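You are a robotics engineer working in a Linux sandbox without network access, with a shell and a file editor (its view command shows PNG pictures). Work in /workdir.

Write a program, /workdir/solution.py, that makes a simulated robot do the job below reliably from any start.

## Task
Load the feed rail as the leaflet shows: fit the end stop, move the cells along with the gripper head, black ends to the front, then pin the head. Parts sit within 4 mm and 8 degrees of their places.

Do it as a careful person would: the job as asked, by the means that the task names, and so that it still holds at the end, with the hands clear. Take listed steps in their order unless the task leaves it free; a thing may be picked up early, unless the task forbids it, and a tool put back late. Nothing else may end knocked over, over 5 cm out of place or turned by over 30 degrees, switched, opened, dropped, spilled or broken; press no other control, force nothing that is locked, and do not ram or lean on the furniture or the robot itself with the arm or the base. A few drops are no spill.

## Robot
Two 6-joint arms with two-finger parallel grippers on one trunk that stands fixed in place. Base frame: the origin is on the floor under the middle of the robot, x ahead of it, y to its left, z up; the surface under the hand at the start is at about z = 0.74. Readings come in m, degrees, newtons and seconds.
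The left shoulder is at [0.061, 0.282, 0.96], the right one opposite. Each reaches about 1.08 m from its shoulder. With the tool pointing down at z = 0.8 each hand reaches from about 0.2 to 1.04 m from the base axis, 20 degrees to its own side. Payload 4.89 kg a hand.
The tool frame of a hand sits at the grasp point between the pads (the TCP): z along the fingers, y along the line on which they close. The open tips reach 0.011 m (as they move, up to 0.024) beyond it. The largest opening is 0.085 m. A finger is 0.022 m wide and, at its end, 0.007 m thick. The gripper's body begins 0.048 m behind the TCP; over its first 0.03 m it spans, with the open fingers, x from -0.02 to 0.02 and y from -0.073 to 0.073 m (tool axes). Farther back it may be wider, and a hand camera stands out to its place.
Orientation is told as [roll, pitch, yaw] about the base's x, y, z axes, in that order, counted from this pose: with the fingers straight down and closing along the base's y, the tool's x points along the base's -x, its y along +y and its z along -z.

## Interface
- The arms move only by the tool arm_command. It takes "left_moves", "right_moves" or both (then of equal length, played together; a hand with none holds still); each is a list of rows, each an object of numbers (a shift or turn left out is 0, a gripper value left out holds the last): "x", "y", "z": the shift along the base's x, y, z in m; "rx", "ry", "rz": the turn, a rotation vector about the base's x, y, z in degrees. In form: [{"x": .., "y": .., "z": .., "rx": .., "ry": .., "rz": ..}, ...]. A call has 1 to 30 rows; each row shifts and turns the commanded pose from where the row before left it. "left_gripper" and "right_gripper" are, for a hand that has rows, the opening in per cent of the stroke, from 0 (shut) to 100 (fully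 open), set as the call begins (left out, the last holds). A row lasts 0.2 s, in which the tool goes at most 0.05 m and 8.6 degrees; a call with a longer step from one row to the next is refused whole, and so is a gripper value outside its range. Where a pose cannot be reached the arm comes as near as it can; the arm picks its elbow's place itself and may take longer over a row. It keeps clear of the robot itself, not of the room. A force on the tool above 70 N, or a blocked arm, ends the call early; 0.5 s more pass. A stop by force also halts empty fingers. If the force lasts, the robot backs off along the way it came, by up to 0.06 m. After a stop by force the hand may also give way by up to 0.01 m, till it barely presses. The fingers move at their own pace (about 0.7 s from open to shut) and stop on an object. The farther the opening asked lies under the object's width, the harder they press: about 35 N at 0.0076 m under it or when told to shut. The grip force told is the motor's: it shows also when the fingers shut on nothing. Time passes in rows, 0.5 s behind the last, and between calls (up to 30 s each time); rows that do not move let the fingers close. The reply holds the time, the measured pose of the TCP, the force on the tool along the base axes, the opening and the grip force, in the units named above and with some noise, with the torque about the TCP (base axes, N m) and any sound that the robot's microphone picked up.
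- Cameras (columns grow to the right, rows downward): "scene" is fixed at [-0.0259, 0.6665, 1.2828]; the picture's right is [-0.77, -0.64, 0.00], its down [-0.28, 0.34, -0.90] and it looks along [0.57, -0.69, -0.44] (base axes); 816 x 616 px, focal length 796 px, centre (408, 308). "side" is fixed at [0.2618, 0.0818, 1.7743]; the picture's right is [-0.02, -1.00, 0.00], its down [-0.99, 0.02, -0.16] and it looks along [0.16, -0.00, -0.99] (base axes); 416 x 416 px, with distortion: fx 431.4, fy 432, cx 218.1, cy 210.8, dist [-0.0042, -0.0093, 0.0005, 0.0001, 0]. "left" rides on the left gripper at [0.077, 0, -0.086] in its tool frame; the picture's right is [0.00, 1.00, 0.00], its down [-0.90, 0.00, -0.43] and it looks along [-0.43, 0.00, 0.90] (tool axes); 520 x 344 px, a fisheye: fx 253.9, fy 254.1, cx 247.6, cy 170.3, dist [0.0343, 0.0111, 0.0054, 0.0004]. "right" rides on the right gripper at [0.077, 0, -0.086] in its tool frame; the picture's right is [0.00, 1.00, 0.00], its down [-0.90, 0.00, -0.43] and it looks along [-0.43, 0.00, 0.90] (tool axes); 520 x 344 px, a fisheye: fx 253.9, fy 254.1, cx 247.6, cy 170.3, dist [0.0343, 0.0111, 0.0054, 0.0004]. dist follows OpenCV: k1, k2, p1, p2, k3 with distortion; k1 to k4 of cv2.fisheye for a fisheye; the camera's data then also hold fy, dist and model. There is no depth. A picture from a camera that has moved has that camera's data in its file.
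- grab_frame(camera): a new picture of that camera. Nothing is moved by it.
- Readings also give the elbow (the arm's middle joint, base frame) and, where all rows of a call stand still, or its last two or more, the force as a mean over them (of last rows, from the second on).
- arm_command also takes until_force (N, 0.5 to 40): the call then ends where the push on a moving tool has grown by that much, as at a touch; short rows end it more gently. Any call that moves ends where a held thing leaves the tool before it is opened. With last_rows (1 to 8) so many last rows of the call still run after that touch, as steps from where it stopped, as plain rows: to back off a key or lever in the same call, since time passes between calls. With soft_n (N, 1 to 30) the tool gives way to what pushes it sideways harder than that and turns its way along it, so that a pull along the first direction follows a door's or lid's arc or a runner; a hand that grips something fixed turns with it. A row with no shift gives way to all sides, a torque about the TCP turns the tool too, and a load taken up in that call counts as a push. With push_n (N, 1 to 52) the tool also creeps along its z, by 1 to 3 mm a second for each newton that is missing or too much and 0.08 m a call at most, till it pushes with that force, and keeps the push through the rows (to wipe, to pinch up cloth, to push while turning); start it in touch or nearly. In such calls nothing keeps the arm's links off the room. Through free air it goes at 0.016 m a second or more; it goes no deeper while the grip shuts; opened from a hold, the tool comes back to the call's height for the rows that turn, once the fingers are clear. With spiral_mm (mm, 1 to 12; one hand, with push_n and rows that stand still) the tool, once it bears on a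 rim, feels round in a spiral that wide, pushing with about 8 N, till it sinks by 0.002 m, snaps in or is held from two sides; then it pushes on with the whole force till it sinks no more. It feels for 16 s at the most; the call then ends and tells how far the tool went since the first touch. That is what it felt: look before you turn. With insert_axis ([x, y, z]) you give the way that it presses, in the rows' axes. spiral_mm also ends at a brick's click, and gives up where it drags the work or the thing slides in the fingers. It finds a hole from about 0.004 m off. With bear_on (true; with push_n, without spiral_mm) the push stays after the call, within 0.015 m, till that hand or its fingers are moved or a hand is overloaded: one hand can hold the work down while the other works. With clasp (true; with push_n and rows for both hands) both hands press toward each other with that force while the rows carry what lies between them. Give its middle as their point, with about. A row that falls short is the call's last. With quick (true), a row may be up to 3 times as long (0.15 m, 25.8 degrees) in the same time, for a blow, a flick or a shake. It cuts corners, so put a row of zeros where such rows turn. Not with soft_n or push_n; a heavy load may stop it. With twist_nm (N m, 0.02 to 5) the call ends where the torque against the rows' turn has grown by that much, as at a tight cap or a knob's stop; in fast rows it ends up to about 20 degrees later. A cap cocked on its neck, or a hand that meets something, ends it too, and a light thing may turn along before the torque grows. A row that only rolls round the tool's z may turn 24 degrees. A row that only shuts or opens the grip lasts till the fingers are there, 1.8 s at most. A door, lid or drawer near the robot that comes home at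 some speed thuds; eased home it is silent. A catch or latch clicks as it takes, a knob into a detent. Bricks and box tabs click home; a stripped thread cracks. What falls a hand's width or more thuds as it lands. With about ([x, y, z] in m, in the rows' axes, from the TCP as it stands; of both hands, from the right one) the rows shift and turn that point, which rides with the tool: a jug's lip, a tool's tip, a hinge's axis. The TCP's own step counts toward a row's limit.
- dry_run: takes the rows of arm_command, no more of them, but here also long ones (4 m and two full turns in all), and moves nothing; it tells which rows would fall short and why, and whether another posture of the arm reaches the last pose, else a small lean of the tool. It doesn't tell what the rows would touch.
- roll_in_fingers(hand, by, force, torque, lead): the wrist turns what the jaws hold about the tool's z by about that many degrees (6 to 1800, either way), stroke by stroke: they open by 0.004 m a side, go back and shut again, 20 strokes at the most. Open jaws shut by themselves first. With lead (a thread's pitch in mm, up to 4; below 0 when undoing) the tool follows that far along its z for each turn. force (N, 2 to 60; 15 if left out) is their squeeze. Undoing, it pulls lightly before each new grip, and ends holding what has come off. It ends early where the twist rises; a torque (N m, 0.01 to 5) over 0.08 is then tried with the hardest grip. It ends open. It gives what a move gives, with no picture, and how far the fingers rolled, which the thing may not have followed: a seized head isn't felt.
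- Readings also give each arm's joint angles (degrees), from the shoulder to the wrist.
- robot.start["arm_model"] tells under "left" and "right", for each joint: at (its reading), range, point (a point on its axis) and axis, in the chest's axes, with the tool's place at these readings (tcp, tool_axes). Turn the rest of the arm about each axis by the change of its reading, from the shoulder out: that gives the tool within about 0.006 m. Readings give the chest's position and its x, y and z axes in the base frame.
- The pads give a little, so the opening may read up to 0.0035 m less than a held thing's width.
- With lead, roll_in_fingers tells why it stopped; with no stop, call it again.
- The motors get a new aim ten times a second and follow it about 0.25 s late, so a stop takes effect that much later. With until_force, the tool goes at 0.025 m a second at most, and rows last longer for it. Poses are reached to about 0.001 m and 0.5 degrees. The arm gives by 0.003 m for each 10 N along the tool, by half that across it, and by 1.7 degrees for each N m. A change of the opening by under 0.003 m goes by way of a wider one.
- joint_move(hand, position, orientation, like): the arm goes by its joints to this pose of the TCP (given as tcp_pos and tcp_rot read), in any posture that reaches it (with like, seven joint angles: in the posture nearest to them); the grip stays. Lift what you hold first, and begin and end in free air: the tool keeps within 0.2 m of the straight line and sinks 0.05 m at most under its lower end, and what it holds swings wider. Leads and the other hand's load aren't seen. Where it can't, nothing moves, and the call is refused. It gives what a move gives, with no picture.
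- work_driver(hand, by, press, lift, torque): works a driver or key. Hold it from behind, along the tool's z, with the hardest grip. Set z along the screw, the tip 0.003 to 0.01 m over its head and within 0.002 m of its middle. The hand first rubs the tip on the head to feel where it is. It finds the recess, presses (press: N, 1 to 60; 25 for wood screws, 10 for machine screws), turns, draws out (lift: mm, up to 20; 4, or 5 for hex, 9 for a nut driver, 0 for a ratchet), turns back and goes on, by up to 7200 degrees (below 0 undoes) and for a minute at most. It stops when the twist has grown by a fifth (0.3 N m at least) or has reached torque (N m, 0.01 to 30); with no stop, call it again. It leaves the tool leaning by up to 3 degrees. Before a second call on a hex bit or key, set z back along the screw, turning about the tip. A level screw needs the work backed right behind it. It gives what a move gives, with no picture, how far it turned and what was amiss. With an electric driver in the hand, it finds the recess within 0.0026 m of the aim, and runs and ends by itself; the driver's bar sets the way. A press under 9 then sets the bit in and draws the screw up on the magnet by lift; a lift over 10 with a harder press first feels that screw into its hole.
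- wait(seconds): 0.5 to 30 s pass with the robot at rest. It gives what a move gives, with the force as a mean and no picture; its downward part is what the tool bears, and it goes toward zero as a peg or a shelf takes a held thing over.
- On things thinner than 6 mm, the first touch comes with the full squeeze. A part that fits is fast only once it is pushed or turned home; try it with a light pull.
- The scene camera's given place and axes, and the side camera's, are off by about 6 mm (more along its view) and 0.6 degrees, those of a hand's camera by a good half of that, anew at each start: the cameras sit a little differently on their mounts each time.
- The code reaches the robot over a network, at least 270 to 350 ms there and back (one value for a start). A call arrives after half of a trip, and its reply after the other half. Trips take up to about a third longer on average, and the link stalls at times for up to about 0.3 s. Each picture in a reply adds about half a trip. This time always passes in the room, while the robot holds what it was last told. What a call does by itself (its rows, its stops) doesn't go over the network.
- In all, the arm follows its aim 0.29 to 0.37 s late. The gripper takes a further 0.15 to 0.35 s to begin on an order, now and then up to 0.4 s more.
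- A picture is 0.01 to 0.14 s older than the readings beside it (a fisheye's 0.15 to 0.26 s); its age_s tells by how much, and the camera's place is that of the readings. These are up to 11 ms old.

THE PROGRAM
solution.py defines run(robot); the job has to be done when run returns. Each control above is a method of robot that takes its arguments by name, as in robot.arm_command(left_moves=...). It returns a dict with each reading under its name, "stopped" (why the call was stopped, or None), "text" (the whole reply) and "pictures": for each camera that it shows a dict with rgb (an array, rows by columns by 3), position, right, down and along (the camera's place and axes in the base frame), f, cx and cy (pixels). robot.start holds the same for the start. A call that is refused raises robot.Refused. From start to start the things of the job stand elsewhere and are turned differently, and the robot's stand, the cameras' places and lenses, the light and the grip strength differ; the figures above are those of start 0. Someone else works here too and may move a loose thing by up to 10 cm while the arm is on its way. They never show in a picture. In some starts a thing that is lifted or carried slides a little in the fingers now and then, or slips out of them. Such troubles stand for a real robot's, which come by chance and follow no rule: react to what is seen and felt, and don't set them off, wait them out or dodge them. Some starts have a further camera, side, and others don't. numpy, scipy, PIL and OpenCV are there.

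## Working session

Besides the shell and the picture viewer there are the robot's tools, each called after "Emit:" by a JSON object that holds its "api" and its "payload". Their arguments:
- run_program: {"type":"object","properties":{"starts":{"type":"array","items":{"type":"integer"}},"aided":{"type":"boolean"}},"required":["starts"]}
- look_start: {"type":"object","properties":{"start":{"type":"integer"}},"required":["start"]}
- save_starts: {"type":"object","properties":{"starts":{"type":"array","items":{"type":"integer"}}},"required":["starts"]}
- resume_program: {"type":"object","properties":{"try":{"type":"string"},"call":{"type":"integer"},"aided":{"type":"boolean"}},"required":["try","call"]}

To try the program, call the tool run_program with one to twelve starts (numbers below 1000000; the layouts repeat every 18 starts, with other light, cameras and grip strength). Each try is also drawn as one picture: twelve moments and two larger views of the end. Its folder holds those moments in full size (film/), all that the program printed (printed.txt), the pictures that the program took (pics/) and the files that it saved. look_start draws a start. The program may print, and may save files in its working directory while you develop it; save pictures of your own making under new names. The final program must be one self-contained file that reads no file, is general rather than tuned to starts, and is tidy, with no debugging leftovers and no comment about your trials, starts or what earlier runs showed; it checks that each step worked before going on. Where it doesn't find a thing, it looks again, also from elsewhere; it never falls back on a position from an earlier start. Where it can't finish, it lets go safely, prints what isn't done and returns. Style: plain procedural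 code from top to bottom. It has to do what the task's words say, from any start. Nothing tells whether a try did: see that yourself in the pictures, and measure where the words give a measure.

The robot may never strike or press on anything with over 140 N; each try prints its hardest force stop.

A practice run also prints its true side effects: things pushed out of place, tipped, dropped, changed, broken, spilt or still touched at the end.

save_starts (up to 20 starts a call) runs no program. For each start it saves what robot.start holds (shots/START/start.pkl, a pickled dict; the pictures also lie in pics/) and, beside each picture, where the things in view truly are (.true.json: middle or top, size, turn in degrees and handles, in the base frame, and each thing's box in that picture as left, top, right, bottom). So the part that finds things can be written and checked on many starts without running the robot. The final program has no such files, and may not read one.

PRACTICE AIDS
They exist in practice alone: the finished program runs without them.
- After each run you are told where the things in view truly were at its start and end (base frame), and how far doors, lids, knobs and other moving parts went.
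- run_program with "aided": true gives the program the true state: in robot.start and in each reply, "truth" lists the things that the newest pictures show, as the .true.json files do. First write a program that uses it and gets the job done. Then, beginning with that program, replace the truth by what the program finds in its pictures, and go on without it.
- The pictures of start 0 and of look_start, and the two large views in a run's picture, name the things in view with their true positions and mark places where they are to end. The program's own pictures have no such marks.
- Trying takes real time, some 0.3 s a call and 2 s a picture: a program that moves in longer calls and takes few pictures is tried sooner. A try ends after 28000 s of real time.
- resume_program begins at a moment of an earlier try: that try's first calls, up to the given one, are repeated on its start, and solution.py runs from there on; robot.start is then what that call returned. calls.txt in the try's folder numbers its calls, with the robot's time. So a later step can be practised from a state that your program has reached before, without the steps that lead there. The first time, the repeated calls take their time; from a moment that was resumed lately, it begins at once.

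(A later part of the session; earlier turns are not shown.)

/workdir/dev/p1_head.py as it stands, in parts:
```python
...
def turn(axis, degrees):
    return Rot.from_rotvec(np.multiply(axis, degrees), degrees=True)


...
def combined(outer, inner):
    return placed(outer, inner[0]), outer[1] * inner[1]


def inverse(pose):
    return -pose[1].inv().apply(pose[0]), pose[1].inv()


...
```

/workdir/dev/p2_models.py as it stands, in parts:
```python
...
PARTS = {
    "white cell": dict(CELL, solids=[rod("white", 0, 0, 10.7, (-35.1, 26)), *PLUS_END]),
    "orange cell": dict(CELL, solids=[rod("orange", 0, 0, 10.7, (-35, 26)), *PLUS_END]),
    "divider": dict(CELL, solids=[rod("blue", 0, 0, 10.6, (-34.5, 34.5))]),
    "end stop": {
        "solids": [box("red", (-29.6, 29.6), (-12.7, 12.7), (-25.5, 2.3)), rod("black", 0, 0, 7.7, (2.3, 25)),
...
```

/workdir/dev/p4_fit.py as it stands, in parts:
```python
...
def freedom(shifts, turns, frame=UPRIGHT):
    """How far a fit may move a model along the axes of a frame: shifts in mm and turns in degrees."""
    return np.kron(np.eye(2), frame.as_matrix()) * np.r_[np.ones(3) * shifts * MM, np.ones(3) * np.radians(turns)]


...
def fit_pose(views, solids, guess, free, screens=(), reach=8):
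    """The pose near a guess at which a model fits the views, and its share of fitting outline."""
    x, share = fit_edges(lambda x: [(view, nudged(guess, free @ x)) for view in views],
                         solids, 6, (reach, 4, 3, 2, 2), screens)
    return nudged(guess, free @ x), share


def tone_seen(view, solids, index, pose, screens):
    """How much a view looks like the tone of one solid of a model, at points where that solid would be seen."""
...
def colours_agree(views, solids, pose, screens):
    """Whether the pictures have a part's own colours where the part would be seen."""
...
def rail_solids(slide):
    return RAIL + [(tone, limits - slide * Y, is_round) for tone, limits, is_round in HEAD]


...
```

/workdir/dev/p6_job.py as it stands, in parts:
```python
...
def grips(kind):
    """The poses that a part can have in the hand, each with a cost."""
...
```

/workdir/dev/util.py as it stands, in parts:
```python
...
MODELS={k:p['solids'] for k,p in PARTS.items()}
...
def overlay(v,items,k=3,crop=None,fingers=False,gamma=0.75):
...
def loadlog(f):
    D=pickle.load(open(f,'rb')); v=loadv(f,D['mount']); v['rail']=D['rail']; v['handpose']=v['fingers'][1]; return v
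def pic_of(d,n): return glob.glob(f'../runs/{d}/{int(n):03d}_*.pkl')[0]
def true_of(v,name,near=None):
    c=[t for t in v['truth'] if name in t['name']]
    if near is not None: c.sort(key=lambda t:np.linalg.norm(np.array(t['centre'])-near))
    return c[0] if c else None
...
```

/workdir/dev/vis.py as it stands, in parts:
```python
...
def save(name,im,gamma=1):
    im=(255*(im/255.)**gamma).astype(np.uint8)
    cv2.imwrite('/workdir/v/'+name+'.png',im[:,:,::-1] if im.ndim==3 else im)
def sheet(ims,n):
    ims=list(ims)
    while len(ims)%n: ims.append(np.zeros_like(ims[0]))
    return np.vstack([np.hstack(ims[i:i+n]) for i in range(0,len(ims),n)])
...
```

Emit:
{"api": "run_program", "payload": {"starts": [2,5,11,13,14,16], "aided": true}}

```text
start 2: the program ran to its end; ended at 1369 s after 570 calls; force stops 0; side effects: none; picture: runs/017_start2/film.png
truly, at the start (base frame, m): trial cell middle [0.346, 0.212, 0.756], turned -90.0 degrees; trial cell middle [0.347, 0.086, 0.756], turned -90.0 degrees; trial cell middle [0.347, 0.002, 0.756], turned -90.0 degrees; round lot divider middle [0.346, 0.17, 0.756], turned -90.0 degrees; trial cell middle [0.346, 0.254, 0.756], turned -90.0 degrees; trial cell middle [0.346, 0.128, 0.756], turned -90.0 degrees; trial cell middle [0.347, 0.044, 0.756], turned -90.0 degrees; end stop middle [0.303, -0.08, 0.766], turned -74.0 degrees; lock pin middle [0.402, -0.237, 0.766], turned -24.0 degrees; sliding gripper head middle [0.505, 0.182, 0.828], slid to 0.0 (shut 0.0, open 0.149); leaflet middle [0.726, 0.06, 0.873], turned -91.0 degrees; grooved cell tray middle [0.346, 0.128, 0.744], turned -90.0 degrees; pin block middle [0.349, -0.208, 0.759], turned -90.0 degrees
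truly, at the end (base frame, m): trial cell middle [0.483, -0.109, 0.807], turned -87.0 degrees; trial cell middle [0.483, -0.065, 0.807], turned 90.0 degrees; trial cell middle [0.482, -0.086, 0.807], turned 90.0 degrees; round lot divider middle [0.483, -0.043, 0.807], turned 90.0 degrees; trial cell middle [0.483, -0.021, 0.807], turned 90.0 degrees; trial cell middle [0.394, 0.093, 0.758], turned 95.0 degrees; trial cell middle [0.483, 0.0, 0.807], turned -90.0 degrees; end stop middle [0.482, -0.153, 0.822], turned -90.0 degrees; lock pin middle [0.402, -0.237, 0.766], turned -24.0 degrees; sliding gripper head middle [0.505, 0.178, 0.828], slid to 0.0036 (shut 0.0, open 0.149); pin block middle [0.349, -0.208, 0.759], turned -90.0 degrees
truly, parts that move: sliding gripper head slides from 0 (shut) to 149 (open) mm: 0 at the start, 0 to 149.2 on the way, 3.6 at the end
Not finished: the next orange cell could not be laid into the load zone. Still to be fitted: orange cell, lock pin.

start 5: the program ran to its end; ended at 849 s after 346 calls; force stops 0; side effects: none; picture: runs/017_start5/film.png
truly, at the start (base frame, m): trial cell middle [0.373, 0.145, 0.756], turned -85.0 degrees; trial cell middle [0.384, 0.019, 0.756], turned -85.0 degrees; trial cell middle [0.391, -0.065, 0.756], turned -85.0 degrees; round lot divider middle [0.376, 0.103, 0.756], turned -85.0 degrees; trial cell middle [0.369, 0.186, 0.756], turned -85.0 degrees; trial cell middle [0.38, 0.061, 0.756], turned -85.0 degrees; trial cell middle [0.387, -0.023, 0.756], turned -85.0 degrees; end stop middle [0.401, -0.134, 0.766], turned -96.0 degrees; lock pin middle [0.321, -0.205, 0.766], turned 164.0 degrees; sliding gripper head middle [0.555, 0.132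, 0.828], slid to 0.0 (shut 0.0, open 0.149); pin block middle [0.399, -0.258, 0.759], turned -90.0 degrees; grooved cell tray middle [0.38, 0.061, 0.744], turned -85.0 degrees; leaflet middle [0.749, -0.14, 0.873], turned -92.0 degrees
truly, at the end (base frame, m): trial cell middle [0.532, -0.18, 0.807], turned -90.0 degrees; trial cell middle [0.532, -0.158, 0.807], turned 90.0 degrees; trial cell middle [0.533, -0.137, 0.807], turned 90.0 degrees; round lot divider middle [0.533, -0.116, 0.807], turned -90.0 degrees; trial cell middle [0.532, -0.072, 0.807], turned 90.0 degrees; trial cell middle [0.533, -0.05, 0.807], turned 90.0 degrees; trial cell middle [0.533, -0.094, 0.807], turned -90.0 degrees; end stop middle [0.532, -0.203, 0.822], turned -90.0 degrees; lock pin middle [0.611, -0.015, 0.827], turned 166.0 degrees; pin block middle [0.399, -0.258, 0.759], turned -90.0 degrees
truly, parts that move: sliding gripper head slides from 0 (shut) to 149 (open) mm: 0 at the start, 0 to 149.2 on the way, 149 at the end
!! 482.8 None ['heard: thud']
The rail is loaded and the head is pinned.

start 11: the program ran to its end; ended at 658 s after 261 calls; force stops 0; side effects: none; picture: runs/017_start11/film.png
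truly, at the start (base frame, m): trial cell middle [0.433, 0.16, 0.756], turned -94.0 degrees; trial cell middle [0.425, 0.034, 0.756], turned -94.0 degrees; trial cell middle [0.419, -0.05, 0.756], turned -94.0 degrees; round lot divider middle [0.43, 0.118, 0.756], turned -94.0 degrees; trial cell middle [0.436, 0.202, 0.756], turned -94.0 degrees; trial cell middle [0.427, 0.076, 0.756], turned -94.0 degrees; trial cell middle [0.422, -0.008, 0.756], turned -94.0 degrees; end stop middle [0.436, -0.16, 0.766], turned -76.0 degrees; lock pin middle [0.454, -0.237, 0.773], turned -72.0 degrees; sliding gripper head middle [0.605, 0.182, 0.828], slid to 0.0 (shut 0.0, open 0.149); pin block middle [0.454, -0.237, 0.759], turned -72.0 degrees; leaflet middle [0.84, -0.029, 0.873], turned -84.0 degrees; grooved cell tray middle [0.427, 0.076, 0.744], turned -94.0 degrees
truly, at the end (base frame, m): trial cell middle [0.466, 0.094, 0.758], turned -91.0 degrees; trial cell middle [0.583, -0.005, 0.807], turned -90.0 degrees; trial cell middle [0.583, -0.026, 0.807], turned 90.0 degrees; round lot divider middle [0.43, 0.118, 0.756], turned -97.0 degrees; trial cell middle [0.436, 0.202, 0.756], turned -94.0 degrees; trial cell middle [0.431, 0.075, 0.756], turned -94.0 degrees; trial cell middle [0.422, -0.008, 0.756], turned -94.0 degrees; end stop middle [0.582, -0.153, 0.822], turned -90.0 degrees; lock pin middle [0.454, -0.237, 0.773], turned -72.0 degrees; pin block middle [0.454, -0.237, 0.759], turned -72.0 degrees; sliding gripper head middle [0.605, 0.178, 0.828], slid to 0.004 (shut 0.0, open 0.149)
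truly, parts that move: sliding gripper head slides from 0 (shut) to 149 (open) mm: 0 at the start, 0 to 149.2 on the way, 4 at the end
Not finished: the next white cell could not be laid into the load zone. Still to be fitted: white cell, divider, orange cell, orange cell, orange cell, lock pin.

start 13: the program ran to its end; ended at 693 s after 267 calls; force stops 0; side effects: none; picture: runs/017_start13/film.png
truly, at the start (base frame, m): trial cell middle [0.387, 0.149, 0.756], turned -85.0 degrees; trial cell middle [0.399, 0.023, 0.756], turned -85.0 degrees; trial cell middle [0.407, -0.06, 0.756], turned -85.0 degrees; round lot divider middle [0.391, 0.107, 0.756], turned -85.0 degrees; trial cell middle [0.383, 0.19, 0.756], turned -85.0 degrees; trial cell middle [0.395, 0.065, 0.756], turned -85.0 degrees; trial cell middle [0.403, -0.019, 0.756], turned -85.0 degrees; end stop middle [0.394, -0.176, 0.766], turned -111.0 degrees; lock pin middle [0.428, -0.268, 0.773], turned -58.0 degrees; sliding gripper head middle [0.555, 0.182, 0.828], slid to 0.0 (shut 0.0, open 0.149); leaflet middle [0.77, 0.02, 0.873], turned -85.0 degrees; pin block middle [0.428, -0.268, 0.759], turned -58.0 degrees; grooved cell tray middle [0.395, 0.065, 0.744], turned -85.0 degrees
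truly, at the end (base frame, m): trial cell middle [0.533, -0.054, 0.807], turned -90.0 degrees; trial cell middle [0.532, -0.008, 0.807], turned -90.0 degrees; trial cell middle [0.533, -0.031, 0.807], turned 90.0 degrees; round lot divider middle [0.386, 0.086, 0.756], turned 95.0 degrees; trial cell middle [0.383, 0.19, 0.756], turned -85.0 degrees; trial cell middle [0.395, 0.065, 0.756], turned -85.0 degrees; trial cell middle [0.403, -0.019, 0.756], turned -85.0 degrees; end stop middle [0.532, -0.153, 0.822], turned -90.0 degrees; lock pin middle [0.428, -0.268, 0.773], turned -58.0 degrees; pin block middle [0.428, -0.268, 0.759], turned -58.0 degrees; sliding gripper head middle [0.555, 0.178, 0.828], slid to 0.0042 (shut 0.0, open 0.149)
truly, parts that move: sliding gripper head slides from 0 (shut) to 149 (open) mm: 0 at the start, 0 to 149.2 on the way, 4.2 at the end
!! 342.4 stopped in row 19 (left hand): the held thing left the tool; the commanded pose is now the measured one ['heard: thud']
Not finished: the next divider could not be laid into the load zone. Still to be fitted: divider, orange cell, orange cell, orange cell, lock pin.

start 14: the program ran to its end; ended at 1184 s after 495 calls; force stops 0; side effects: none; picture: runs/017_start14/film.png
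truly, at the start (base frame, m): trial cell middle [0.359, 0.221, 0.756], turned -97.0 degrees; trial cell middle [0.344, 0.096, 0.756], turned -97.0 degrees; trial cell middle [0.334, 0.012, 0.756], turned -97.0 degrees; round lot divider middle [0.354, 0.179, 0.756], turned -97.0 degrees; trial cell middle [0.364, 0.263, 0.756], turned -97.0 degrees; trial cell middle [0.349, 0.138, 0.756], turned -97.0 degrees; trial cell middle [0.339, 0.054, 0.756], turned -97.0 degrees; end stop middle [0.343, -0.096, 0.766], turned -94.0 degrees; lock pin middle [0.482, -0.257, 0.773], turned -53.0 degrees; sliding gripper head middle [0.505, 0.182, 0.828], slid to 0.0 (shut 0.0, open 0.149); pin block middle [0.482, -0.257, 0.759], turned -53.0 degrees; leaflet middle [0.769, 0.031, 0.873], turned -87.0 degrees; grooved cell tray middle [0.349, 0.138, 0.744], turned -97.0 degrees
truly, at the end (base frame, m): trial cell middle [0.355, 0.242, 0.756], turned 83.0 degrees; trial cell middle [0.483, -0.002, 0.807], turned -90.0 degrees; trial cell middle [0.483, -0.024, 0.807], turned 90.0 degrees; round lot divider middle [0.354, 0.179, 0.756], turned -97.0 degrees; trial cell middle [0.364, 0.263, 0.756], turned -97.0 degrees; trial cell middle [0.349, 0.138, 0.756], turned -97.0 degrees; trial cell middle [0.339, 0.055, 0.756], turned -97.0 degrees; end stop middle [0.482, -0.153, 0.822], turned -90.0 degrees; lock pin middle [0.482, -0.257, 0.773], turned -53.0 degrees; sliding gripper head middle [0.505, 0.179, 0.828], slid to 0.0031 (shut 0.0, open 0.149); pin block middle [0.482, -0.257, 0.759], turned -53.0 degrees
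truly, parts that move: sliding gripper head slides from 0 (shut) to 149 (open) mm: 0 at the start, 0 to 149.2 on the way, 3.1 at the end
: row 2 (row 2: the arm would meet the robot's body; short by 0.018 m and 1.0 degrees)"]
!! 1117.8 None ["left hand out of reach, approached as far as the arm can: row 8 (row 8: the arm would meet the robot's body; short by 0.02 m and 3.0 degrees)"]
!! 1119.2 None ["left hand out of reach, approached as far as the arm can: row 2 (row 2: the arm would meet the robot's body; short by 0.019 m and 3.0 degrees)"]
!! 1120.5 None ["left hand out of reach, approached as far as the arm can: row 2 (row 2: the arm would meet the robot's body; short by 0.034 m and 3.0 degrees)"]
!! 1121.9 None ["left hand out of reach, approached as far as the arm can: row 2 (row 2: the arm would meet the robot's body; short by 0.034 m and 3.0 degrees)"]
!! 1133.0 None ['right hand out of reach, approached as far as the arm can: row 7 (row 7: the arm would meet the other arm; short by 0.019 m and 4.0 degrees)']
!! 1134.4 None ['right hand out of reach, approached as far as the arm can: row 2 (row 2: the arm would meet the other arm; short by 0.019 m and 4.0 degrees)']
!! 1141.1 None ['right hand out of reach, approached as far as the arm can: row 8 (row 8: the arm would meet the other arm; short by 0.017 m and 3.0 degrees)']
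!! 1142.5 None ['right hand out of reach, approached as far as the arm can: row 2 (row 2: the arm would meet the other arm; short by 0.017 m and 3.0 degrees)']
!! 1154.4 None ['right hand out of reach, approached as far as the arm can: row 10 (row 10: the arm would meet the other arm; short by 0.017 m and 2.0 degrees)']
!! 1155.8 None ['right hand out of reach, approached as far as the arm can: row 2 (row 2: the arm would meet the other arm; short by 0.014 m and 2.0 degrees)']
!! 1162.2 None ['right hand out of reach, approached as far as the arm can: row 7 (row 7: the arm would meet the other arm; short by 0.005 m and 2.0 degrees)']
!! 1163.7 None ['right hand out of reach, approached as far as the arm can: row 2 (row 2: the arm would meet the other arm; short by 0.004 m and 2.0 degrees)']
!! 1177.3 None ['right hand out of reach, approached as far as the arm can: row 7 (row 7: the arm would meet the other arm; short by 0.019 m and 4.0 degrees)']
!! 1178.6 None ['right hand out of reach, approached as far as the arm can: row 2 (row 2: the arm would meet the other arm; short by 0.017 m and 3.0 degrees)']
Not finished: the next white cell could not be laid into the load zone. Still to be fitted: white cell, divider, orange cell, orange cell, orange cell, lock pin.

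start 16: the program ran to its end; ended at 782 s after 322 calls; force stops 0; side effects: none; picture: runs/017_start16/film.png
truly, at the start (base frame, m): trial cell middle [0.64, 0.159, 0.756], turned -105.0 degrees; trial cell middle [0.607, 0.037, 0.756], turned -105.0 degrees; trial cell middle [0.585, -0.044, 0.756], turned -105.0 degrees; round lot divider middle [0.629, 0.118, 0.756], turned -105.0 degrees; trial cell middle [0.651, 0.199, 0.756], turned -105.0 degrees; trial cell middle [0.618, 0.078, 0.756], turned -105.0 degrees; trial cell middle [0.596, -0.003, 0.756], turned -105.0 degrees; end stop middle [0.628, -0.168, 0.766], turned -80.0 degrees; lock pin middle [0.749, -0.285, 0.773], turned -60.0 degrees; sliding gripper head middle [0.805, 0.182, 0.828], slid to 0.0 (shut 0.0, open 0.149); pin block middle [0.749, -0.285, 0.759], turned -60.0 degrees; grooved cell tray middle [0.618, 0.078, 0.744], turned -105.0 degrees
truly, at the end (base frame, m): trial cell middle [0.783, -0.087, 0.807], turned 90.0 degrees; trial cell middle [0.783, -0.108, 0.807], turned 90.0 degrees; trial cell middle [0.783, -0.13, 0.807], turned -90.0 degrees; round lot divider middle [0.783, -0.066, 0.807], turned 90.0 degrees; trial cell middle [0.783, -0.002, 0.807], turned -90.0 degrees; trial cell middle [0.781, -0.045, 0.807], turned 90.0 degrees; trial cell middle [0.783, -0.023, 0.807], turned 90.0 degrees; end stop middle [0.782, -0.153, 0.822], turned -90.0 degrees; lock pin middle [0.86, 0.035, 0.827], turned -59.0 degrees
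truly, parts that move: sliding gripper head slides from 0 (shut) to 149 (open) mm: 0 at the start, 0 to 149.2 on the way, 149.1 at the end
The rail is loaded and the head is pinned.
```

```bash
cd /workdir/runs; for s in 2 11 13; do echo == $s; grep -v "off_seat\|calibrate\|refit_part\|loose_parts\|stroke_head\|find_slide\|guarded.*free\|insert (True\|seen_seated\|see_held" 017_start$s/log.txt | cut -c1-170 | awk '!(/approach.*None/ && p) {print} {p=/approach.*None/}' | tail -n +5 | head -70; done
```

```text
== 2
[19] fit_in (True, ['end stop'])
[22] approach ('left', (([345.8, 211.0, 771.5], [0, 0, 0]), ([481.9, 84.5, 822.7], [0, 0, 0]), True, 0.0352))
[22] pick (True, 21.3, 20.0)
   guarded 150.0 touch [0.4, 0.2, 2.9] [-0.6, -0.5, 0.5] gap 21.3
[25] fit_in (True, ['white cell'])
[28] approach ('left', (([347.0, 1.0, 771.7], [0, 0, 0]), ([481.9, 84.5, 822.7], [0, 0, 0]), True, 0.0352))
[28] pick (True, 21.5, 19.8)
   guarded 216.3 touch [-0.2, 0.3, 2.6] [0.9, -0.2, 0.0] gap 21.5
[31] fit_in (True, ['white cell'])
[34] approach ('left', (([346.9, 85.1, 771.8], [0, 0, 0]), ([481.9, 84.5, 822.7], [0, 0, -180]), True, 0.0352))
[34] pick (True, 21.1, 20.2)
   guarded 288.9 touch [0.3, 0.1, 3.2] [0.5, 0.0, 1.4] gap 21.1
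[37] fit_in (True, ['white cell'])
[40] approach ('left', (([346.2, 169.0, 771.9], [0, 0, 0]), ([481.9, 84.5, 822.7], [0, 0, 0]), True, 0.0352))
[40] pick (True, 21.3, 20.1)
## dropped divider ([-125.7, 146.3, 115.9], [-1, -2, 0])
[47] approach ('left', (([367.0, 187.9, 774.7], [0, 0, -3]), ([481.9, 84.5, 822.7], [0, 0, 0]), True, 0.0352))
[47] pick (True, 21.4, 20.1)
   guarded 401.2 touch [-0.1, -0.1, 4.7] [-0.4, -0.5, 0.5] gap 21.4
[50] fit_in (True, ['divider'])
[53] approach ('left', (([346.7, 43.2, 771.6], [0, 0, 0]), ([481.9, 84.5, 822.7], [0, 0, 0]), True, 0.0352))
[53] pick (True, 21.2, 19.3)
## dropped orange cell ([-98.1, 85.0, 116.0], [-15, 5, 0])
[60] approach ('left', (([348.6, 126.5, 770.4], [0, 0, 0]), ([481.9, 84.5, 822.7], [0, 0, -180]), True, 0.0352))
[60] pick (True, 21.2, 19.6)
## dropped orange cell ([-88.1, 85.0, 116.0], [-5, 7, -180])
[67] approach ('left', (([345.7, 253.1, 771.6], [0, 0, 0]), ([481.9, 84.5, 822.7], [0, 0, 0]), True, 0.0352))
[67] pick (True, 21.2, 19.8)
   guarded 570.3 touch [0.4, 0.2, 3.3] [1.2, -1.3, 0.0] gap 21.2
[70] fit_in (True, ['orange cell'])
[73] approach ('left', (([383.7, 65.2, 774.2], [0, 0, 0]), ([481.9, 84.5, 822.7], [0, 0, 0]), True, 0.0352))
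   guarded 620.4 touch [0.7, -1.2, 17.9] [-0.2, -1.5, 0.8] gap 34.5
[73] pick (False, 34.5, 0.1)
[76] approach ('left', (([384.0, 69.9, 772.2], [-25, 0, 0]), ([481.9, 84.5, 822.7], [0, 0, 0]), True, 0.0352))
   guarded 639.7 touch [-0.3, 12.5, 25.9] [0.2, -0.4, 0.0] gap 35.1
[76] pick (False, 35.1, 0.1)
[79] approach ('left', (([383.5, 57.4, 772.9], [25, 0, 0]), ([481.9, 84.5, 822.7], [0, 0, 0]), True, 0.0352))
   guarded 661.0 touch [0.2, -3.5, 6.9] [-0.2, -0.7, 0.9] gap 35.5
[79] pick (False, 35.5, 0.0)
[82] approach ('left', (([383.1, 64.1, 774.2], [0, 0, -180]), ([481.9, 84.5, 822.7], [0, 0, -180]), True, 0.0352))
   guarded 686.2 touch [1.0, -1.5, 17.3] [1.3, 0.7, 0.4] gap 35.0
[82] pick (False, 35.0, 0.1)
[85] approach ('left', (([389.4, 64.2, 776.6], [0, 15, 0]), ([488.0, 84.5, 824.4], [0, 15, 0]), True, 0.0352))
   guarded 709.8 touch [5.3, 0.1, 17.2] [-0.7, 0.9, 1.3] gap 35.2
[85] pick (False, 35.2, 0.1)
[88] approach ('left', (([377.6, 64.2, 776.3], [0, -15, 0]), ([475.8, 84.5, 824.4], [0, -15, 0]), True, 0.0352))
   guarded 729.4 touch [-3.6, -0.3, 15.5] [0.2, 0.0, 0.1] gap 34.6
[88] pick (False, 34.6, 0.0)
[91] approach ('left', (([389.5, 68.7, 774.3], [-26, 14, -8]), ([488.0, 84.5, 824.4], [0, 15, 0]), True, 0.0352))
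   guarded 749.3 touch [8.3, 11.1, 25.1] [0.6, 0.4, 0.8] gap 35.4
[91] pick (False, 35.4, 0.2)
[94] approach ('left', (([377.3, 69.5, 775.3], [-26, -14, 3]), ([475.8, 84.5, 824.4], [0, -15, 0]), True, 0.0352))
   guarded 769.6 touch [-5.4, 10.3, 21.1] [0.7, 0.9, 1.4] gap 35.8
[94] pick (False, 35.8, 0.1)
[97] approach ('left', (([389.1, 53.7, 774.3], [26, 14, 4]), ([488.0, 84.5, 824.4], [0, 15, 0]), True, 0.0352))
   guarded 790.0 touch [2.0, -2.4, 4.8] [0.5, -0.5, 1.3] gap 35.0
[97] pick (True, 21.4, 19.8)
   guarded 801.7 touch [0.2, -0.8, 2.0] [-0.5, 0.1, -0.2] gap 21.4
[100] fit_in (True, ['orange cell'])
[103] approach ('left', (([409.4, 91.4, 773.9], [0, 0, 6]), ([481.9, 84.5, 822.7], [0, 0, 0]), True, 0.0352))
[103] pick (True, 21.3, 20.2)
[104] insert (False, ['orange cell'])
   guarded 868.3 touch [0.2, -0.1, 20.2] [0.7, -0.2, 0.0] gap 21.3
[104] set_down (None, [])
[111] approach ('left', (([410.0, 90.1, 774.5], [0, 0, 6]), ([481.9, 84.5, 822.7], [0, 0, 0]), True, 0.0352))
[111] pick (True, 21.5, 20.1)
[112] insert (False, ['orange cell'])
   guarded 920.7 touch [-2.5, -0.3, 34.4] [-4.6, -0.3, -0.2] gap 21.5
[112] set_down (None, [])
[119] approach ('left', (([408.7, 91.4, 774.7], [0, 0, 6]), ([481.9, 84.5, 822.7], [0, 0, 0]), True, 0.0352))
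== 11
[20] approach ('left', (([433.5, 160.2, 772.6], [0, 0, -4]), ([582.4, 85.1, 823.2], [0, 0, 0]), True, 0.0352))
[20] pick (True, 21.3, 25.9)
## dropped white cell ([-116.4, 110.7, 116.0], [-4, 4, -1])
[27] approach ('left', (([466.5, 95.0, 774.4], [0, 0, -3]), ([582.4, 85.1, 823.2], [0, 0, 0]), True, 0.0352))
   guarded 167.9 touch [-0.4, -0.0, 14.7] [1.0, 0.1, 1.1] gap 34.6
[27] pick (False, 34.6, 0.0)
[32] approach ('left', (([466.9, 101.3, 772.8], [-25, 0, -3]), ([582.4, 85.1, 823.2], [0, 0, 0]), True, 0.0352))
   guarded 201.0 touch [0.8, 10.1, 21.7] [0.2, -0.5, -0.5] gap 34.7
[32] pick (False, 34.7, 0.1)
[35] approach ('left', (([419.1, -49.4, 771.9], [0, 0, -4]), ([582.4, 85.1, 823.2], [0, 0, 0]), True, 0.0352))
[35] pick (True, 21.3, 26.0)
   guarded 236.7 touch [0.3, 0.2, 4.9] [1.0, 0.0, 0.5] gap 21.3
[38] fit_in (True, ['white cell'])
[41] approach ('left', (([425.5, 34.2, 771.9], [0, 0, -4]), ([582.4, 85.1, 823.2], [0, 0, -180]), True, 0.0352))
   guarded 290.8 touch [0.4, 0.0, 18.4] [-0.2, 0.3, -0.3] gap 35.0
[41] pick (False, 35.0, 0.1)
[44] approach ('left', (([422.2, 34.5, 773.2], [0, 15, -5]), ([588.4, 85.2, 824.9], [0, 15, 0]), True, 0.0352))
[44] pick (True, 21.1, 25.6)
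   guarded 330.7 touch [-0.8, 0.5, 3.2] [0.3, 0.1, 0.1] gap 21.1
[47] fit_in (True, ['white cell'])
[50] approach ('left', (([466.3, 95.1, 775.1], [0, 0, -4]), ([582.4, 85.1, 823.2], [0, 0, 0]), True, 0.0352))
   guarded 389.3 touch [0.5, -0.8, 14.2] [0.7, -0.5, -0.6] gap 35.6
[50] pick (False, 35.6, 0.1)
[55] approach ('left', (([466.9, 101.7, 772.6], [-25, 0, -3]), ([582.4, 85.1, 823.2], [0, 0, 0]), True, 0.0352))
   guarded 419.8 touch [1.3, 9.6, 22.2] [0.6, 0.3, 1.5] gap 35.2
[55] pick (False, 35.2, 0.0)
[60] approach ('left', (([466.0, 87.8, 772.7], [25, 0, -4]), ([582.4, 85.1, 823.2], [0, 0, 0]), True, 0.0352))
   guarded 452.5 touch [-0.4, -10.7, 21.5] [0.6, -0.1, 0.9] gap 35.0
[60] pick (False, 35.0, 0.1)
[63] approach ('left', (([472.2, 94.0, 776.2], [0, 15, -4]), ([588.4, 85.2, 824.9], [0, 15, 0]), True, 0.0352))
   guarded 473.5 touch [3.3, 0.4, 11.5] [0.5, 0.9, 0.5] gap 35.8
[63] pick (False, 35.8, 0.1)
[66] approach ('left', (([460.4, 94.8, 776.1], [0, -15, -4]), ([576.3, 85.1, 824.9], [0, -15, 0]), True, 0.0352))
   guarded 495.5 touch [-3.6, 0.3, 15.2] [0.9, -0.3, 1.2] gap 35.6
[66] pick (False, 35.6, 0.1)
[69] approach ('left', (([465.0, 94.5, 774.6], [0, 0, 176]), ([582.4, 85.1, 823.2], [0, 0, -180]), True, 0.0352))
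   guarded 521.5 touch [-0.7, -0.6, 14.6] [0.0, 0.4, 1.1] gap 34.7
[69] pick (False, 34.7, 0.2)
[74] approach ('left', (([472.7, 101.3, 774.4], [-26, 14, -10]), ([588.4, 85.2, 824.9], [0, 15, 0]), True, 0.0352))
   guarded 558.7 touch [5.7, 7.0, 18.1] [0.6, -0.6, 0.3] gap 34.6
[74] pick (False, 34.6, 0.2)
[79] approach ('left', (([461.1, 102.0, 774.5], [-26, -14, 2]), ([576.3, 85.1, 824.9], [0, -15, 0]), True, 0.0352))
   guarded 588.4 touch [-5.5, 11.6, 21.5] [0.7, 1.6, 2.1] gap 35.2
[79] pick (False, 35.2, 0.1)
[84] approach ('left', (([459.7, 87.3, 774.2], [26, -14, -11]), ([576.3, 85.1, 824.9], [0, -15, 0]), True, 0.0352))
   guarded 621.0 touch [-7.0, -9.6, 22.3] [0.6, -0.2, 0.9] gap 35.2
[84] pick (False, 35.2, 0.1)
[89] approach ('left', (([471.3, 86.5, 774.5], [26, 14, 2]), ([588.4, 85.2, 824.9], [0, 15, 0]), True, 0.0352))
   guarded 651.8 touch [4.9, -8.3, 18.6] [0.5, -0.4, 1.1] gap 35.7
[89] pick (False, 35.7, 0.1)
[89] fit_in (False, ['white cell'])
== 13
[20] approach ('left', (([399.3, 22.7, 772.3], [0, 0, 5]), ([532.5, 84.3, 823.2], [0, 0, -180]), True, 0.0352))
[20] pick (True, 21.1, 43.7)
## dropped white cell ([-108.1, 69.8, 116.0], [14, 2, -134])
[27] approach ('left', (([387.0, 148.1, 772.0], [0, 0, 5]), ([532.5, 84.3, 823.2], [0, 0, 0]), True, 0.0352))
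[27] pick (True, 21.1, 44.5)
   guarded 195.8 touch [0.1, -0.2, 3.8] [0.3, 0.3, 0.1] gap 21.1
[30] fit_in (True, ['white cell'])
[33] approach ('left', (([407.0, -61.1, 771.7], [0, 0, 5]), ([532.5, 84.3, 823.2], [0, 0, 0]), True, 0.0352))
[33] pick (True, 20.9, 44.0)
   guarded 268.1 touch [0.3, 0.4, 3.8] [-0.1, -0.2, 1.7] gap 20.9
[36] fit_in (True, ['white cell'])
[41] approach ('left', (([457.3, 40.2, 773.8], [-25, 0, 33]), ([532.5, 84.3, 823.2], [0, 0, 0]), True, 0.0352))
   guarded 335.7 touch [-0.8, 1.4, 4.4] [0.1, -0.1, 0.1] gap 35.2
[41] pick (True, 21.1, 43.5)
!! 342.4 stopped in row 19 (left hand): the held thing left the tool; the commanded pose is now the measured one ['heard: thud'] ([523.7, 83.6, 861.3], [0, 0, 0])
[41] insert (False, ['white cell'])
[48] approach ('left', (([445.5, 113.7, 773.0], [0, 12, 12]), ([532.5, 84.3, 823.2], [0, 0, 0]), True, 0.0352))
[48] pick (True, 21.1, 43.9)
   guarded 400.5 touch [-0.0, -0.2, 3.6] [0.9, 0.5, -0.3] gap 21.1
[51] fit_in (True, ['white cell'])
[54] approach ('left', (([388.0, 127.0, 772.1], [0, 0, 7]), ([532.5, 84.3, 823.2], [0, 0, 0]), True, 0.0352))
[54] pick (True, 21.3, 43.8)
## dropped divider ([-67.3, 85.0, 116.0], [10, -7, 0])
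[61] approach ('left', (([386.1, 85.2, 772.5], [0, 0, 5]), ([532.5, 84.3, 823.2], [0, 0, 0]), True, 0.0352))
   guarded 495.9 touch [-0.2, -0.6, 16.8] [0.1, -0.3, 0.3] gap 35.5
[61] pick (False, 35.5, 0.1)
[64] approach ('left', (([386.1, 85.7, 771.8], [0, 0, -175]), ([532.5, 84.3, 823.2], [0, 0, 0]), True, 0.0352))
   guarded 519.6 touch [0.3, -0.2, 17.3] [-0.6, -0.5, 0.3] gap 35.4
[64] pick (False, 35.4, 0.1)
[67] approach ('left', (([391.9, 85.5, 774.2], [0, 15, 5]), ([538.6, 84.3, 824.9], [0, 15, 0]), True, 0.0352))
   guarded 544.7 touch [4.6, -0.3, 17.2] [-0.2, -0.2, 1.4] gap 35.3
[67] pick (False, 35.3, 0.1)
[70] approach ('left', (([380.2, 84.8, 774.2], [0, -15, 5]), ([526.4, 84.3, 824.9], [0, -15, 0]), True, 0.0352))
   guarded 565.8 touch [-3.8, -1.1, 16.8] [0.2, -0.7, 0.3] gap 34.8
[70] pick (False, 34.8, 0.0)
[73] approach ('left', (([386.3, 85.1, 772.1], [0, 0, 5]), ([532.5, 84.3, 823.2], [0, 0, 0]), True, 0.0352))
   guarded 586.8 touch [-0.0, -0.3, 16.9] [0.3, -0.4, -0.7] gap 35.1
[73] pick (False, 35.1, 0.0)
[76] approach ('left', (([380.3, 85.0, 773.7], [0, 15, -175]), ([538.6, 84.3, 824.9], [0, 15, 0]), True, 0.0352))
   guarded 610.1 touch [-4.2, -0.9, 17.4] [-0.5, 0.3, 0.6] gap 34.8
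[76] pick (False, 34.8, 0.0)
[79] approach ('left', (([392.6, 85.9, 774.3], [0, -15, -175]), ([526.4, 84.3, 824.9], [0, -15, 0]), True, 0.0352))
   guarded 639.9 touch [4.2, 1.1, 16.8] [-0.3, 0.2, 1.1] gap 34.9
[79] pick (False, 34.9, 0.0)
[82] approach ('left', (([398.1, 86.2, 774.0], [0, 30, 5]), ([544.3, 84.3, 825.0], [0, 30, 0]), True, 0.0352))
   guarded 666.3 touch [9.6, 0.9, 17.5] [-0.8, -0.6, 0.1] gap 35.4
[82] pick (False, 35.4, 0.0)
[85] approach ('left', (([375.1, 84.4, 774.2], [0, -30, 5]), ([520.8, 84.3, 825.0], [0, -30, 0]), True, 0.0352))
   guarded 686.4 touch [-8.8, -1.5, 17.1] [-0.2, 0.2, 1.3] gap 35.7
[85] pick (False, 35.7, 0.0)
[85] fit_in (False, ['divider'])
```

```bash
cd /workdir/runs; grep -n "" 017_start2/log.txt | sed -n '/\[101\] loose/,/\[119\] approach/p' | cut -c1-330; echo; grep -v "off_seat\|calibrate\|refit_part\|loose_parts\|stroke_head\|find_slide\|guarded.*free\|insert (True\|seen_seated\|see_held" 017_start14/log.txt | cut -c1-230 | awk '!(/approach.*None/ && p) {print} {p=/approach.*None/}' | tail -n +5 | head -50
```

```text
198:[101] loose_parts ('orange cell', [(([409.1, 91.8, 753.8], [-0.99, -0.11, -0.0]), 0.71, 'true [0.409, 0.092, 0.759] 96.0 90 err [0.1, -0.2, -5.2]')])
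199:[103] loose_parts ('orange cell', [(([409.4, 91.4, 758.0], [-0.99, -0.1, 0.0]), 0.91, 'true [0.409, 0.092, 0.759] 96.0 90 err [0.4, -0.6, -1.0]')])
200:[103] refit_part (([409.4, 91.4, 758.0], [-1.0, -0.1, 0.0]), 0.91, 'true [0.409, 0.092, 0.759] 96.0 90 err [0.4, -0.6, -1.0]')
201:[103] approach ('left', (([409.4, 91.4, 773.9], [0, 0, 6]), ([481.9, 84.5, 822.7], [0, 0, 0]), True, 0.0352))
202:   guarded 851.4 free [0.2, -0.6, -1.4] [0.2, 0.0, 0.5] gap 35.5
203:[103] pick (True, 21.3, 20.2)
204:[103] off_seat ('orange cell', [-72.2, 6.4, -50.1, 5.6], 'true [0.409, 0.092, 0.759] 96.0 90 err [0.7, -1.2, -2.4]')
205:[104] see_held (None, None)
206:[104] insert (False, ['orange cell'])
207:   guarded 868.3 touch [0.2, -0.1, 20.2] [0.7, -0.2, 0.0] gap 21.3
208:[104] set_down (None, [])
209:[108] seen_seated (False, ['orange cell'])
210:[109] loose_parts ('orange cell', [(([408.9, 90.6, 752.2], [-0.99, -0.1, -0.06]), 0.91, 'true [0.41, 0.091, 0.759] 96.0 90 err [-1.1, -0.4, -6.8]')])
211:[111] loose_parts ('orange cell', [(([410.0, 90.1, 758.5], [-1.0, -0.1, 0.01]), 0.85, 'true [0.41, 0.091, 0.759] 96.0 90 err [0.0, -0.9, -0.5]')])
212:[111] refit_part (([410.0, 90.1, 758.5], [-1.0, -0.1, 0.01]), 0.85, 'true [0.41, 0.091, 0.759] 96.0 90 err [0.0, -0.9, -0.5]')
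213:[111] approach ('left', (([410.0, 90.1, 774.5], [0, 0, 6]), ([481.9, 84.5, 822.7], [0, 0, 0]), True, 0.0352))
214:   guarded 904.9 free [0.2, 0.1, 0.4] [-0.3, -1.4, -0.1] gap 34.6
215:[111] pick (True, 21.5, 20.1)
216:[111] off_seat ('orange cell', [-71.7, 5.6, -47.7, 5.7], 'true [0.41, 0.091, 0.759] 96.0 90 err [0.2, -0.9, 0.0]')
217:[112] see_held (None, None)
218:[112] insert (False, ['orange cell'])
219:   guarded 920.7 touch [-2.5, -0.3, 34.4] [-4.6, -0.3, -0.2] gap 21.5
220:[112] set_down (None, [])
221:[116] seen_seated (False, ['orange cell'])
222:[117] loose_parts ('orange cell', [(([407.5, 92.0, 752.3], [-0.99, -0.11, -0.05]), 0.88, 'true [0.409, 0.092, 0.759] 96.0 90 err [-1.5, 0.0, -6.7]')])
223:[119] loose_parts ('orange cell', [(([408.7, 91.4, 758.7], [-0.99, -0.11, 0.0]), 0.86, 'true [0.409, 0.092, 0.759] 96.0 90 err [-0.3, -0.6, -0.3]')])
224:[119] refit_part (([408.7, 91.4, 758.7], [-0.99, -0.11, 0.0]), 0.87, 'true [0.409, 0.092, 0.759] 96.0 90 err [-0.3, -0.6, -0.3]')
225:[119] approach ('left', (([408.7, 91.4, 774.7], [0, 0, 6]), ([481.9, 84.5, 822.7], [0, 0, 0]), True, 0.0352))

[22] approach ('left', (([358.8, 221.4, 771.1], [0, 0, -7]), ([482.2, 85.6, 823.1], [0, 0, 0]), True, 0.0352))
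[22] pick (True, 21.3, 36.1)
## dropped white cell ([-122.9, 220.6, 115.9], [-5, 9, -7])
[29] approach ('left', (([354.7, 242.5, 772.4], [0, 0, -7]), ([482.2, 85.6, 823.1], [0, 0, 0]), True, 0.0352))
   guarded 183.2 touch [0.3, -0.0, 16.6] [0.4, 0.2, 1.1] gap 35.1
[29] pick (False, 35.1, 0.1)
[32] approach ('left', (([369.8, 240.8, 774.2], [0, 15, -7]), ([476.1, 85.6, 824.8], [0, 15, 180]), True, 0.0352))
   guarded 205.5 touch [5.3, -1.6, 17.2] [-0.8, 0.9, 0.6] gap 34.8
[32] pick (False, 34.8, 0.1)
!! 216.2 None ["left hand out of reach, approached as far as the arm can: row 11 (row 11: the arm would meet the robot's body; short by 0.035 m and 0.0 degrees)"] ([337.6, 299.5, 860.1], [0, -15, -8])
!! missed 216.2 ([337.6, 299.5, 860.1], [0, -15, -8]) ([339.3, 298.5, 824.4], [0, -15, -8]) [-6.2, -23.0, 0.0, 159.0, 150.5, 86.3, -14.0]
!! 218.4 None ["left hand out of reach, approached as far as the arm can: row 6 (row 6: the arm would meet the robot's body; short by 0.032 m and 0.0 degrees)"] ([338.9, 296.8, 857.5], [0, -15, -8])
!! missed 218.4 ([338.9, 296.8, 857.5], [0, -15, -8]) ([339.3, 298.5, 824.4], [0, -15, -8]) [-5.3, -21.6, 0.0, 159.2, 152.5, 86.6, -12.6]
[34] approach ('left', (([343.8, 243.9, 772.5], [0, -15, -6]), ([476.1, 85.6, 824.8], [0, -15, 0]), True, 0.0352))
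!! 227.9 None ["left hand out of reach, approached as far as the arm can: row 6 (row 6: the arm would meet the robot's body; short by 0.004 m and 0.0 degrees)"] ([335.8, 245.5, 802.5], [0, -15, -6])
!! missed 227.9 ([335.8, 245.5, 802.5], [0, -15, -6]) ([343.8, 243.9, 772.5], [0, -15, -6]) [8.6, 3.1, 0.0, 159.6, 177.8, 90.6, 2.3]
[34] pick (False, 34.7, 0.0)
[37] approach ('left', (([355.0, 242.5, 772.2], [0, 0, -7]), ([482.2, 85.6, 823.1], [0, 0, 0]), True, 0.0352))
   guarded 250.8 touch [0.8, 0.2, 16.9] [1.0, 0.1, 0.5] gap 35.2
[37] pick (False, 35.2, 0.1)
[40] approach ('left', (([366.9, 241.3, 774.3], [0, 30, -7]), ([493.9, 85.6, 825.0], [0, 30, 0]), True, 0.0352))
   guarded 274.2 touch [9.8, -2.0, 17.2] [-0.4, -0.1, 1.7] gap 35.3
[40] pick (False, 35.3, 0.1)
!! 284.5 None ["left hand out of reach, approached as far as the arm can: row 9 (row 9: the arm would meet the robot's body; short by 0.019 m and 3.0 degrees)"] ([327.6, 286.3, 935.5], [0, -27, -7])
!! missed 284.5 ([327.6, 286.3, 935.5], [0, -27, -7]) ([318.2, 301.4, 817.7], [0, -30, -7]) [-5.5, -46.2, 0.0, 158.6, 139.3, 84.2, -11.1]
!! 285.9 None ["left hand out of reach, approached as far as the arm can: row 2 (row 2: the arm would meet the robot's body; short by 0.018 m and 3.0 degrees)"] ([327.9, 286.2, 935.5], [0, -27, -7])
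!! missed 285.9 ([327.9, 286.2, 935.5], [0, -27, -7]) ([318.2, 301.4, 817.7], [0, -30, -7]) [-5.3, -45.9, 0.0, 158.5, 139.3, 84.3, -10.9]
!! 287.3 None ["left hand out of reach, approached as far as the arm can: row 2 (row 2: the arm would meet the robot's body; short by 0.038 m and 3.0 degrees)"] ([327.4, 285.4, 935.5], [0, -27, -7])
!! missed 287.3 ([327.4, 285.4, 935.5], [0, -27, -7]) ([311.7, 251.8, 817.7], [0, -30, -7]) [-4.8, -45.8, 0.0, 158.4, 139.5, 84.6, -10.5]
!! 288.6 None ["left hand out of reach, approached as far as the arm can: row 2 (row 2: the arm would meet the robot's body; short by 0.037 m and 3.0 degrees)"] ([327.4, 285.3, 935.5], [0, -27, -7])
!! missed 288.6 ([327.4, 285.3, 935.5], [0, -27, -7]) ([311.7, 251.8, 817.7], [0, -30, -7]) [-4.8, -45.8, 0.0, 158.4, 139.5, 84.6, -10.5]
[41] approach ('left', None)
[43] approach ('left', (([333.7, 13.3, 771.5], [0, 0, -7]), ([482.2, 85.6, 823.1], [0, 0, 0]), True, 0.0352))
[43] pick (True, 21.0, 36.1)
## dropped white cell ([-5.6, 85.0, 116.0], [14, 14, 0])
[45] fit_in (True, ['white cell'])
[48] approach ('left', (([343.5, 96.7, 773.2], [0, 0, -7]), ([482.2, 85.6, 823.1], [0, 0, 180]), True, 0.0352))
[48] pick (True, 21.3, 35.8)
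   guarded 384.4 touch [0.5, -0.1, 3.6] [-0.2, 0.6, 0.2] gap 21.3
[51] fit_in (True, ['white cell'])
[54] approach ('left', (([355.3, 242.3, 771.6], [0, 0, -7]), ([482.2, 85.6, 823.1], [0, 0, 0]), True, 0.0352))
   guarded 440.5 touch [1.7, -0.2, 17.7] [0.3, 0.1, 0.3] gap 35.5
[54] pick (False, 35.5, 0.1)
[61] approach ('left', (([361.0, 241.7, 774.0], [0, 15, -7]), ([488.2, 85.6, 824.8], [0, 15, 0]), True, 0.0352))
   guarded 482.4 touch [4.3, -1.0, 17.1] [-0.3, -0.6, 2.0] gap 35.4
[61] pick (False, 35.4, 0.1)
!! 492.4 None ["left hand out of reach, approached as far as the arm can: row 11 (row 11: the arm would meet the robot's body; short by 0.024 m and 0.0 degrees)"] ([339.2, 295.8, 855.2], [0, -15, -7])
!! missed 492.4 ([339.2, 295.8, 855.2], [0, -15, -7]) ([339.7, 295.0, 831.2], [0, -15, -7]) [-4.7, -20.5, 0.0, 159.1, 153.2, 87.0, -11.0]
!! 494.6 None ["left hand out of reach, approached as far as the arm can: row 6 (row 6: the arm would meet the robot's body; short by 0.021 m and 0.0 degrees)"] ([340.9, 292.7, 853.0], [0, -15, -7])
!! missed 494.6 ([340.9, 292.7, 853.0], [0, -15, -7]) ([339.7, 295.0, 831.2], [0, -15, -7]) [-3.7, -18.9, 0.0, 159.0, 154.9, 87.4, -10.0]
```

```bash
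cd /workdir/dev; export OMP_NUM_THREADS=1; cat > s5.py <<'E'
from util import *
run='017_start2'; ims=[]
for n in (103,104,112,68):
    v=loadlog(pic_of(run,n)); ims.append(overlay(v,[],k=1.3)); print(n,v['file'],v['r']['left_tcp_pos'],true_of(v,'trial',v['handpose'][0]))
v=loadlog(pic_of(run,104)); hand=v['handpose']; kind='orange cell'; M=MODELS[kind]; scr=[(rail_solids(0.002),v['rail'])]
held=list(grips(kind))[6][1]
for g in [held]+[(held[0] + held[1].apply([0, 0, z]), held[1] * turn(X, 180)) for z in (0, -0.009)]:
    free=freedom((3, 0.5, 3), 0, hand[1]) + freedom(0, PARTS[kind]["play"], hand[1]*turn(Y,np.degrees(np.arctan2(*held[1].apply(Z)[::2]))))
    p,s=fit_pose([v],M,combined(hand,g),free,scr); print(np.round(combined(inverse(hand),p)[0]*1000,1),p[1].apply(Z).round(2),s,colours_agree([v],M,p,scr),[np.round(np.median(tone_seen(v,M,i,p,scr)),2) for i in (0,1)])
    if len(ims)<6: ims.append(overlay(v,[(M,p,scr)],k=1.3))
save('a',sheet(ims,2))
E
python s5.py
```

```text
103 ../runs/017_start2/103_approach.pkl [0.4092, 0.0911, 0.8298] {'name': 'trial cell', 'centre': [0.409, 0.092, 0.759], 'size': [0.021, 0.021, 0.07], 'yaw': 96.0, 'tilt': 90, 'foot_top_z': [0.747, 0.771]}
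104 ../runs/017_start2/104_see_held.pkl [0.4823, 0.0841, 0.8558] {'name': 'trial cell', 'centre': [0.487, 0.084, 0.849], 'size': [0.021, 0.021, 0.07], 'yaw': 9.0, 'tilt': 31, 'foot_top_z': [0.813, 0.885]}
112 ../runs/017_start2/112_see_held.pkl [0.4815, 0.0847, 0.8565] {'name': 'trial cell', 'centre': [0.488, 0.085, 0.847], 'size': [0.021, 0.021, 0.07], 'yaw': 2.0, 'tilt': 26, 'foot_top_z': [0.811, 0.883]}
68 ../runs/017_start2/068_see_held.pkl [0.4826, 0.0852, 0.856] {'name': 'trial cell', 'centre': [0.483, 0.085, 0.839], 'size': [0.021, 0.021, 0.07], 'yaw': -90.0, 'tilt': 90, 'foot_top_z': [0.829, 0.85]}
[  1.2  -0.1 -13.6] [-1.    0.03 -0.06] 0.02403846153846154 False [np.float32(0.06), np.float32(0.53)]
[ -3.4   0.2 -12.9] [0.98 0.   0.2 ] 0.1417910447761194 False [np.float32(0.07), np.float32(0.86)]
[  4.    0.2 -16.4] [0.99 0.   0.11] 0.12403100775193798 False [np.float32(0.07), np.float32(0.86)]
```

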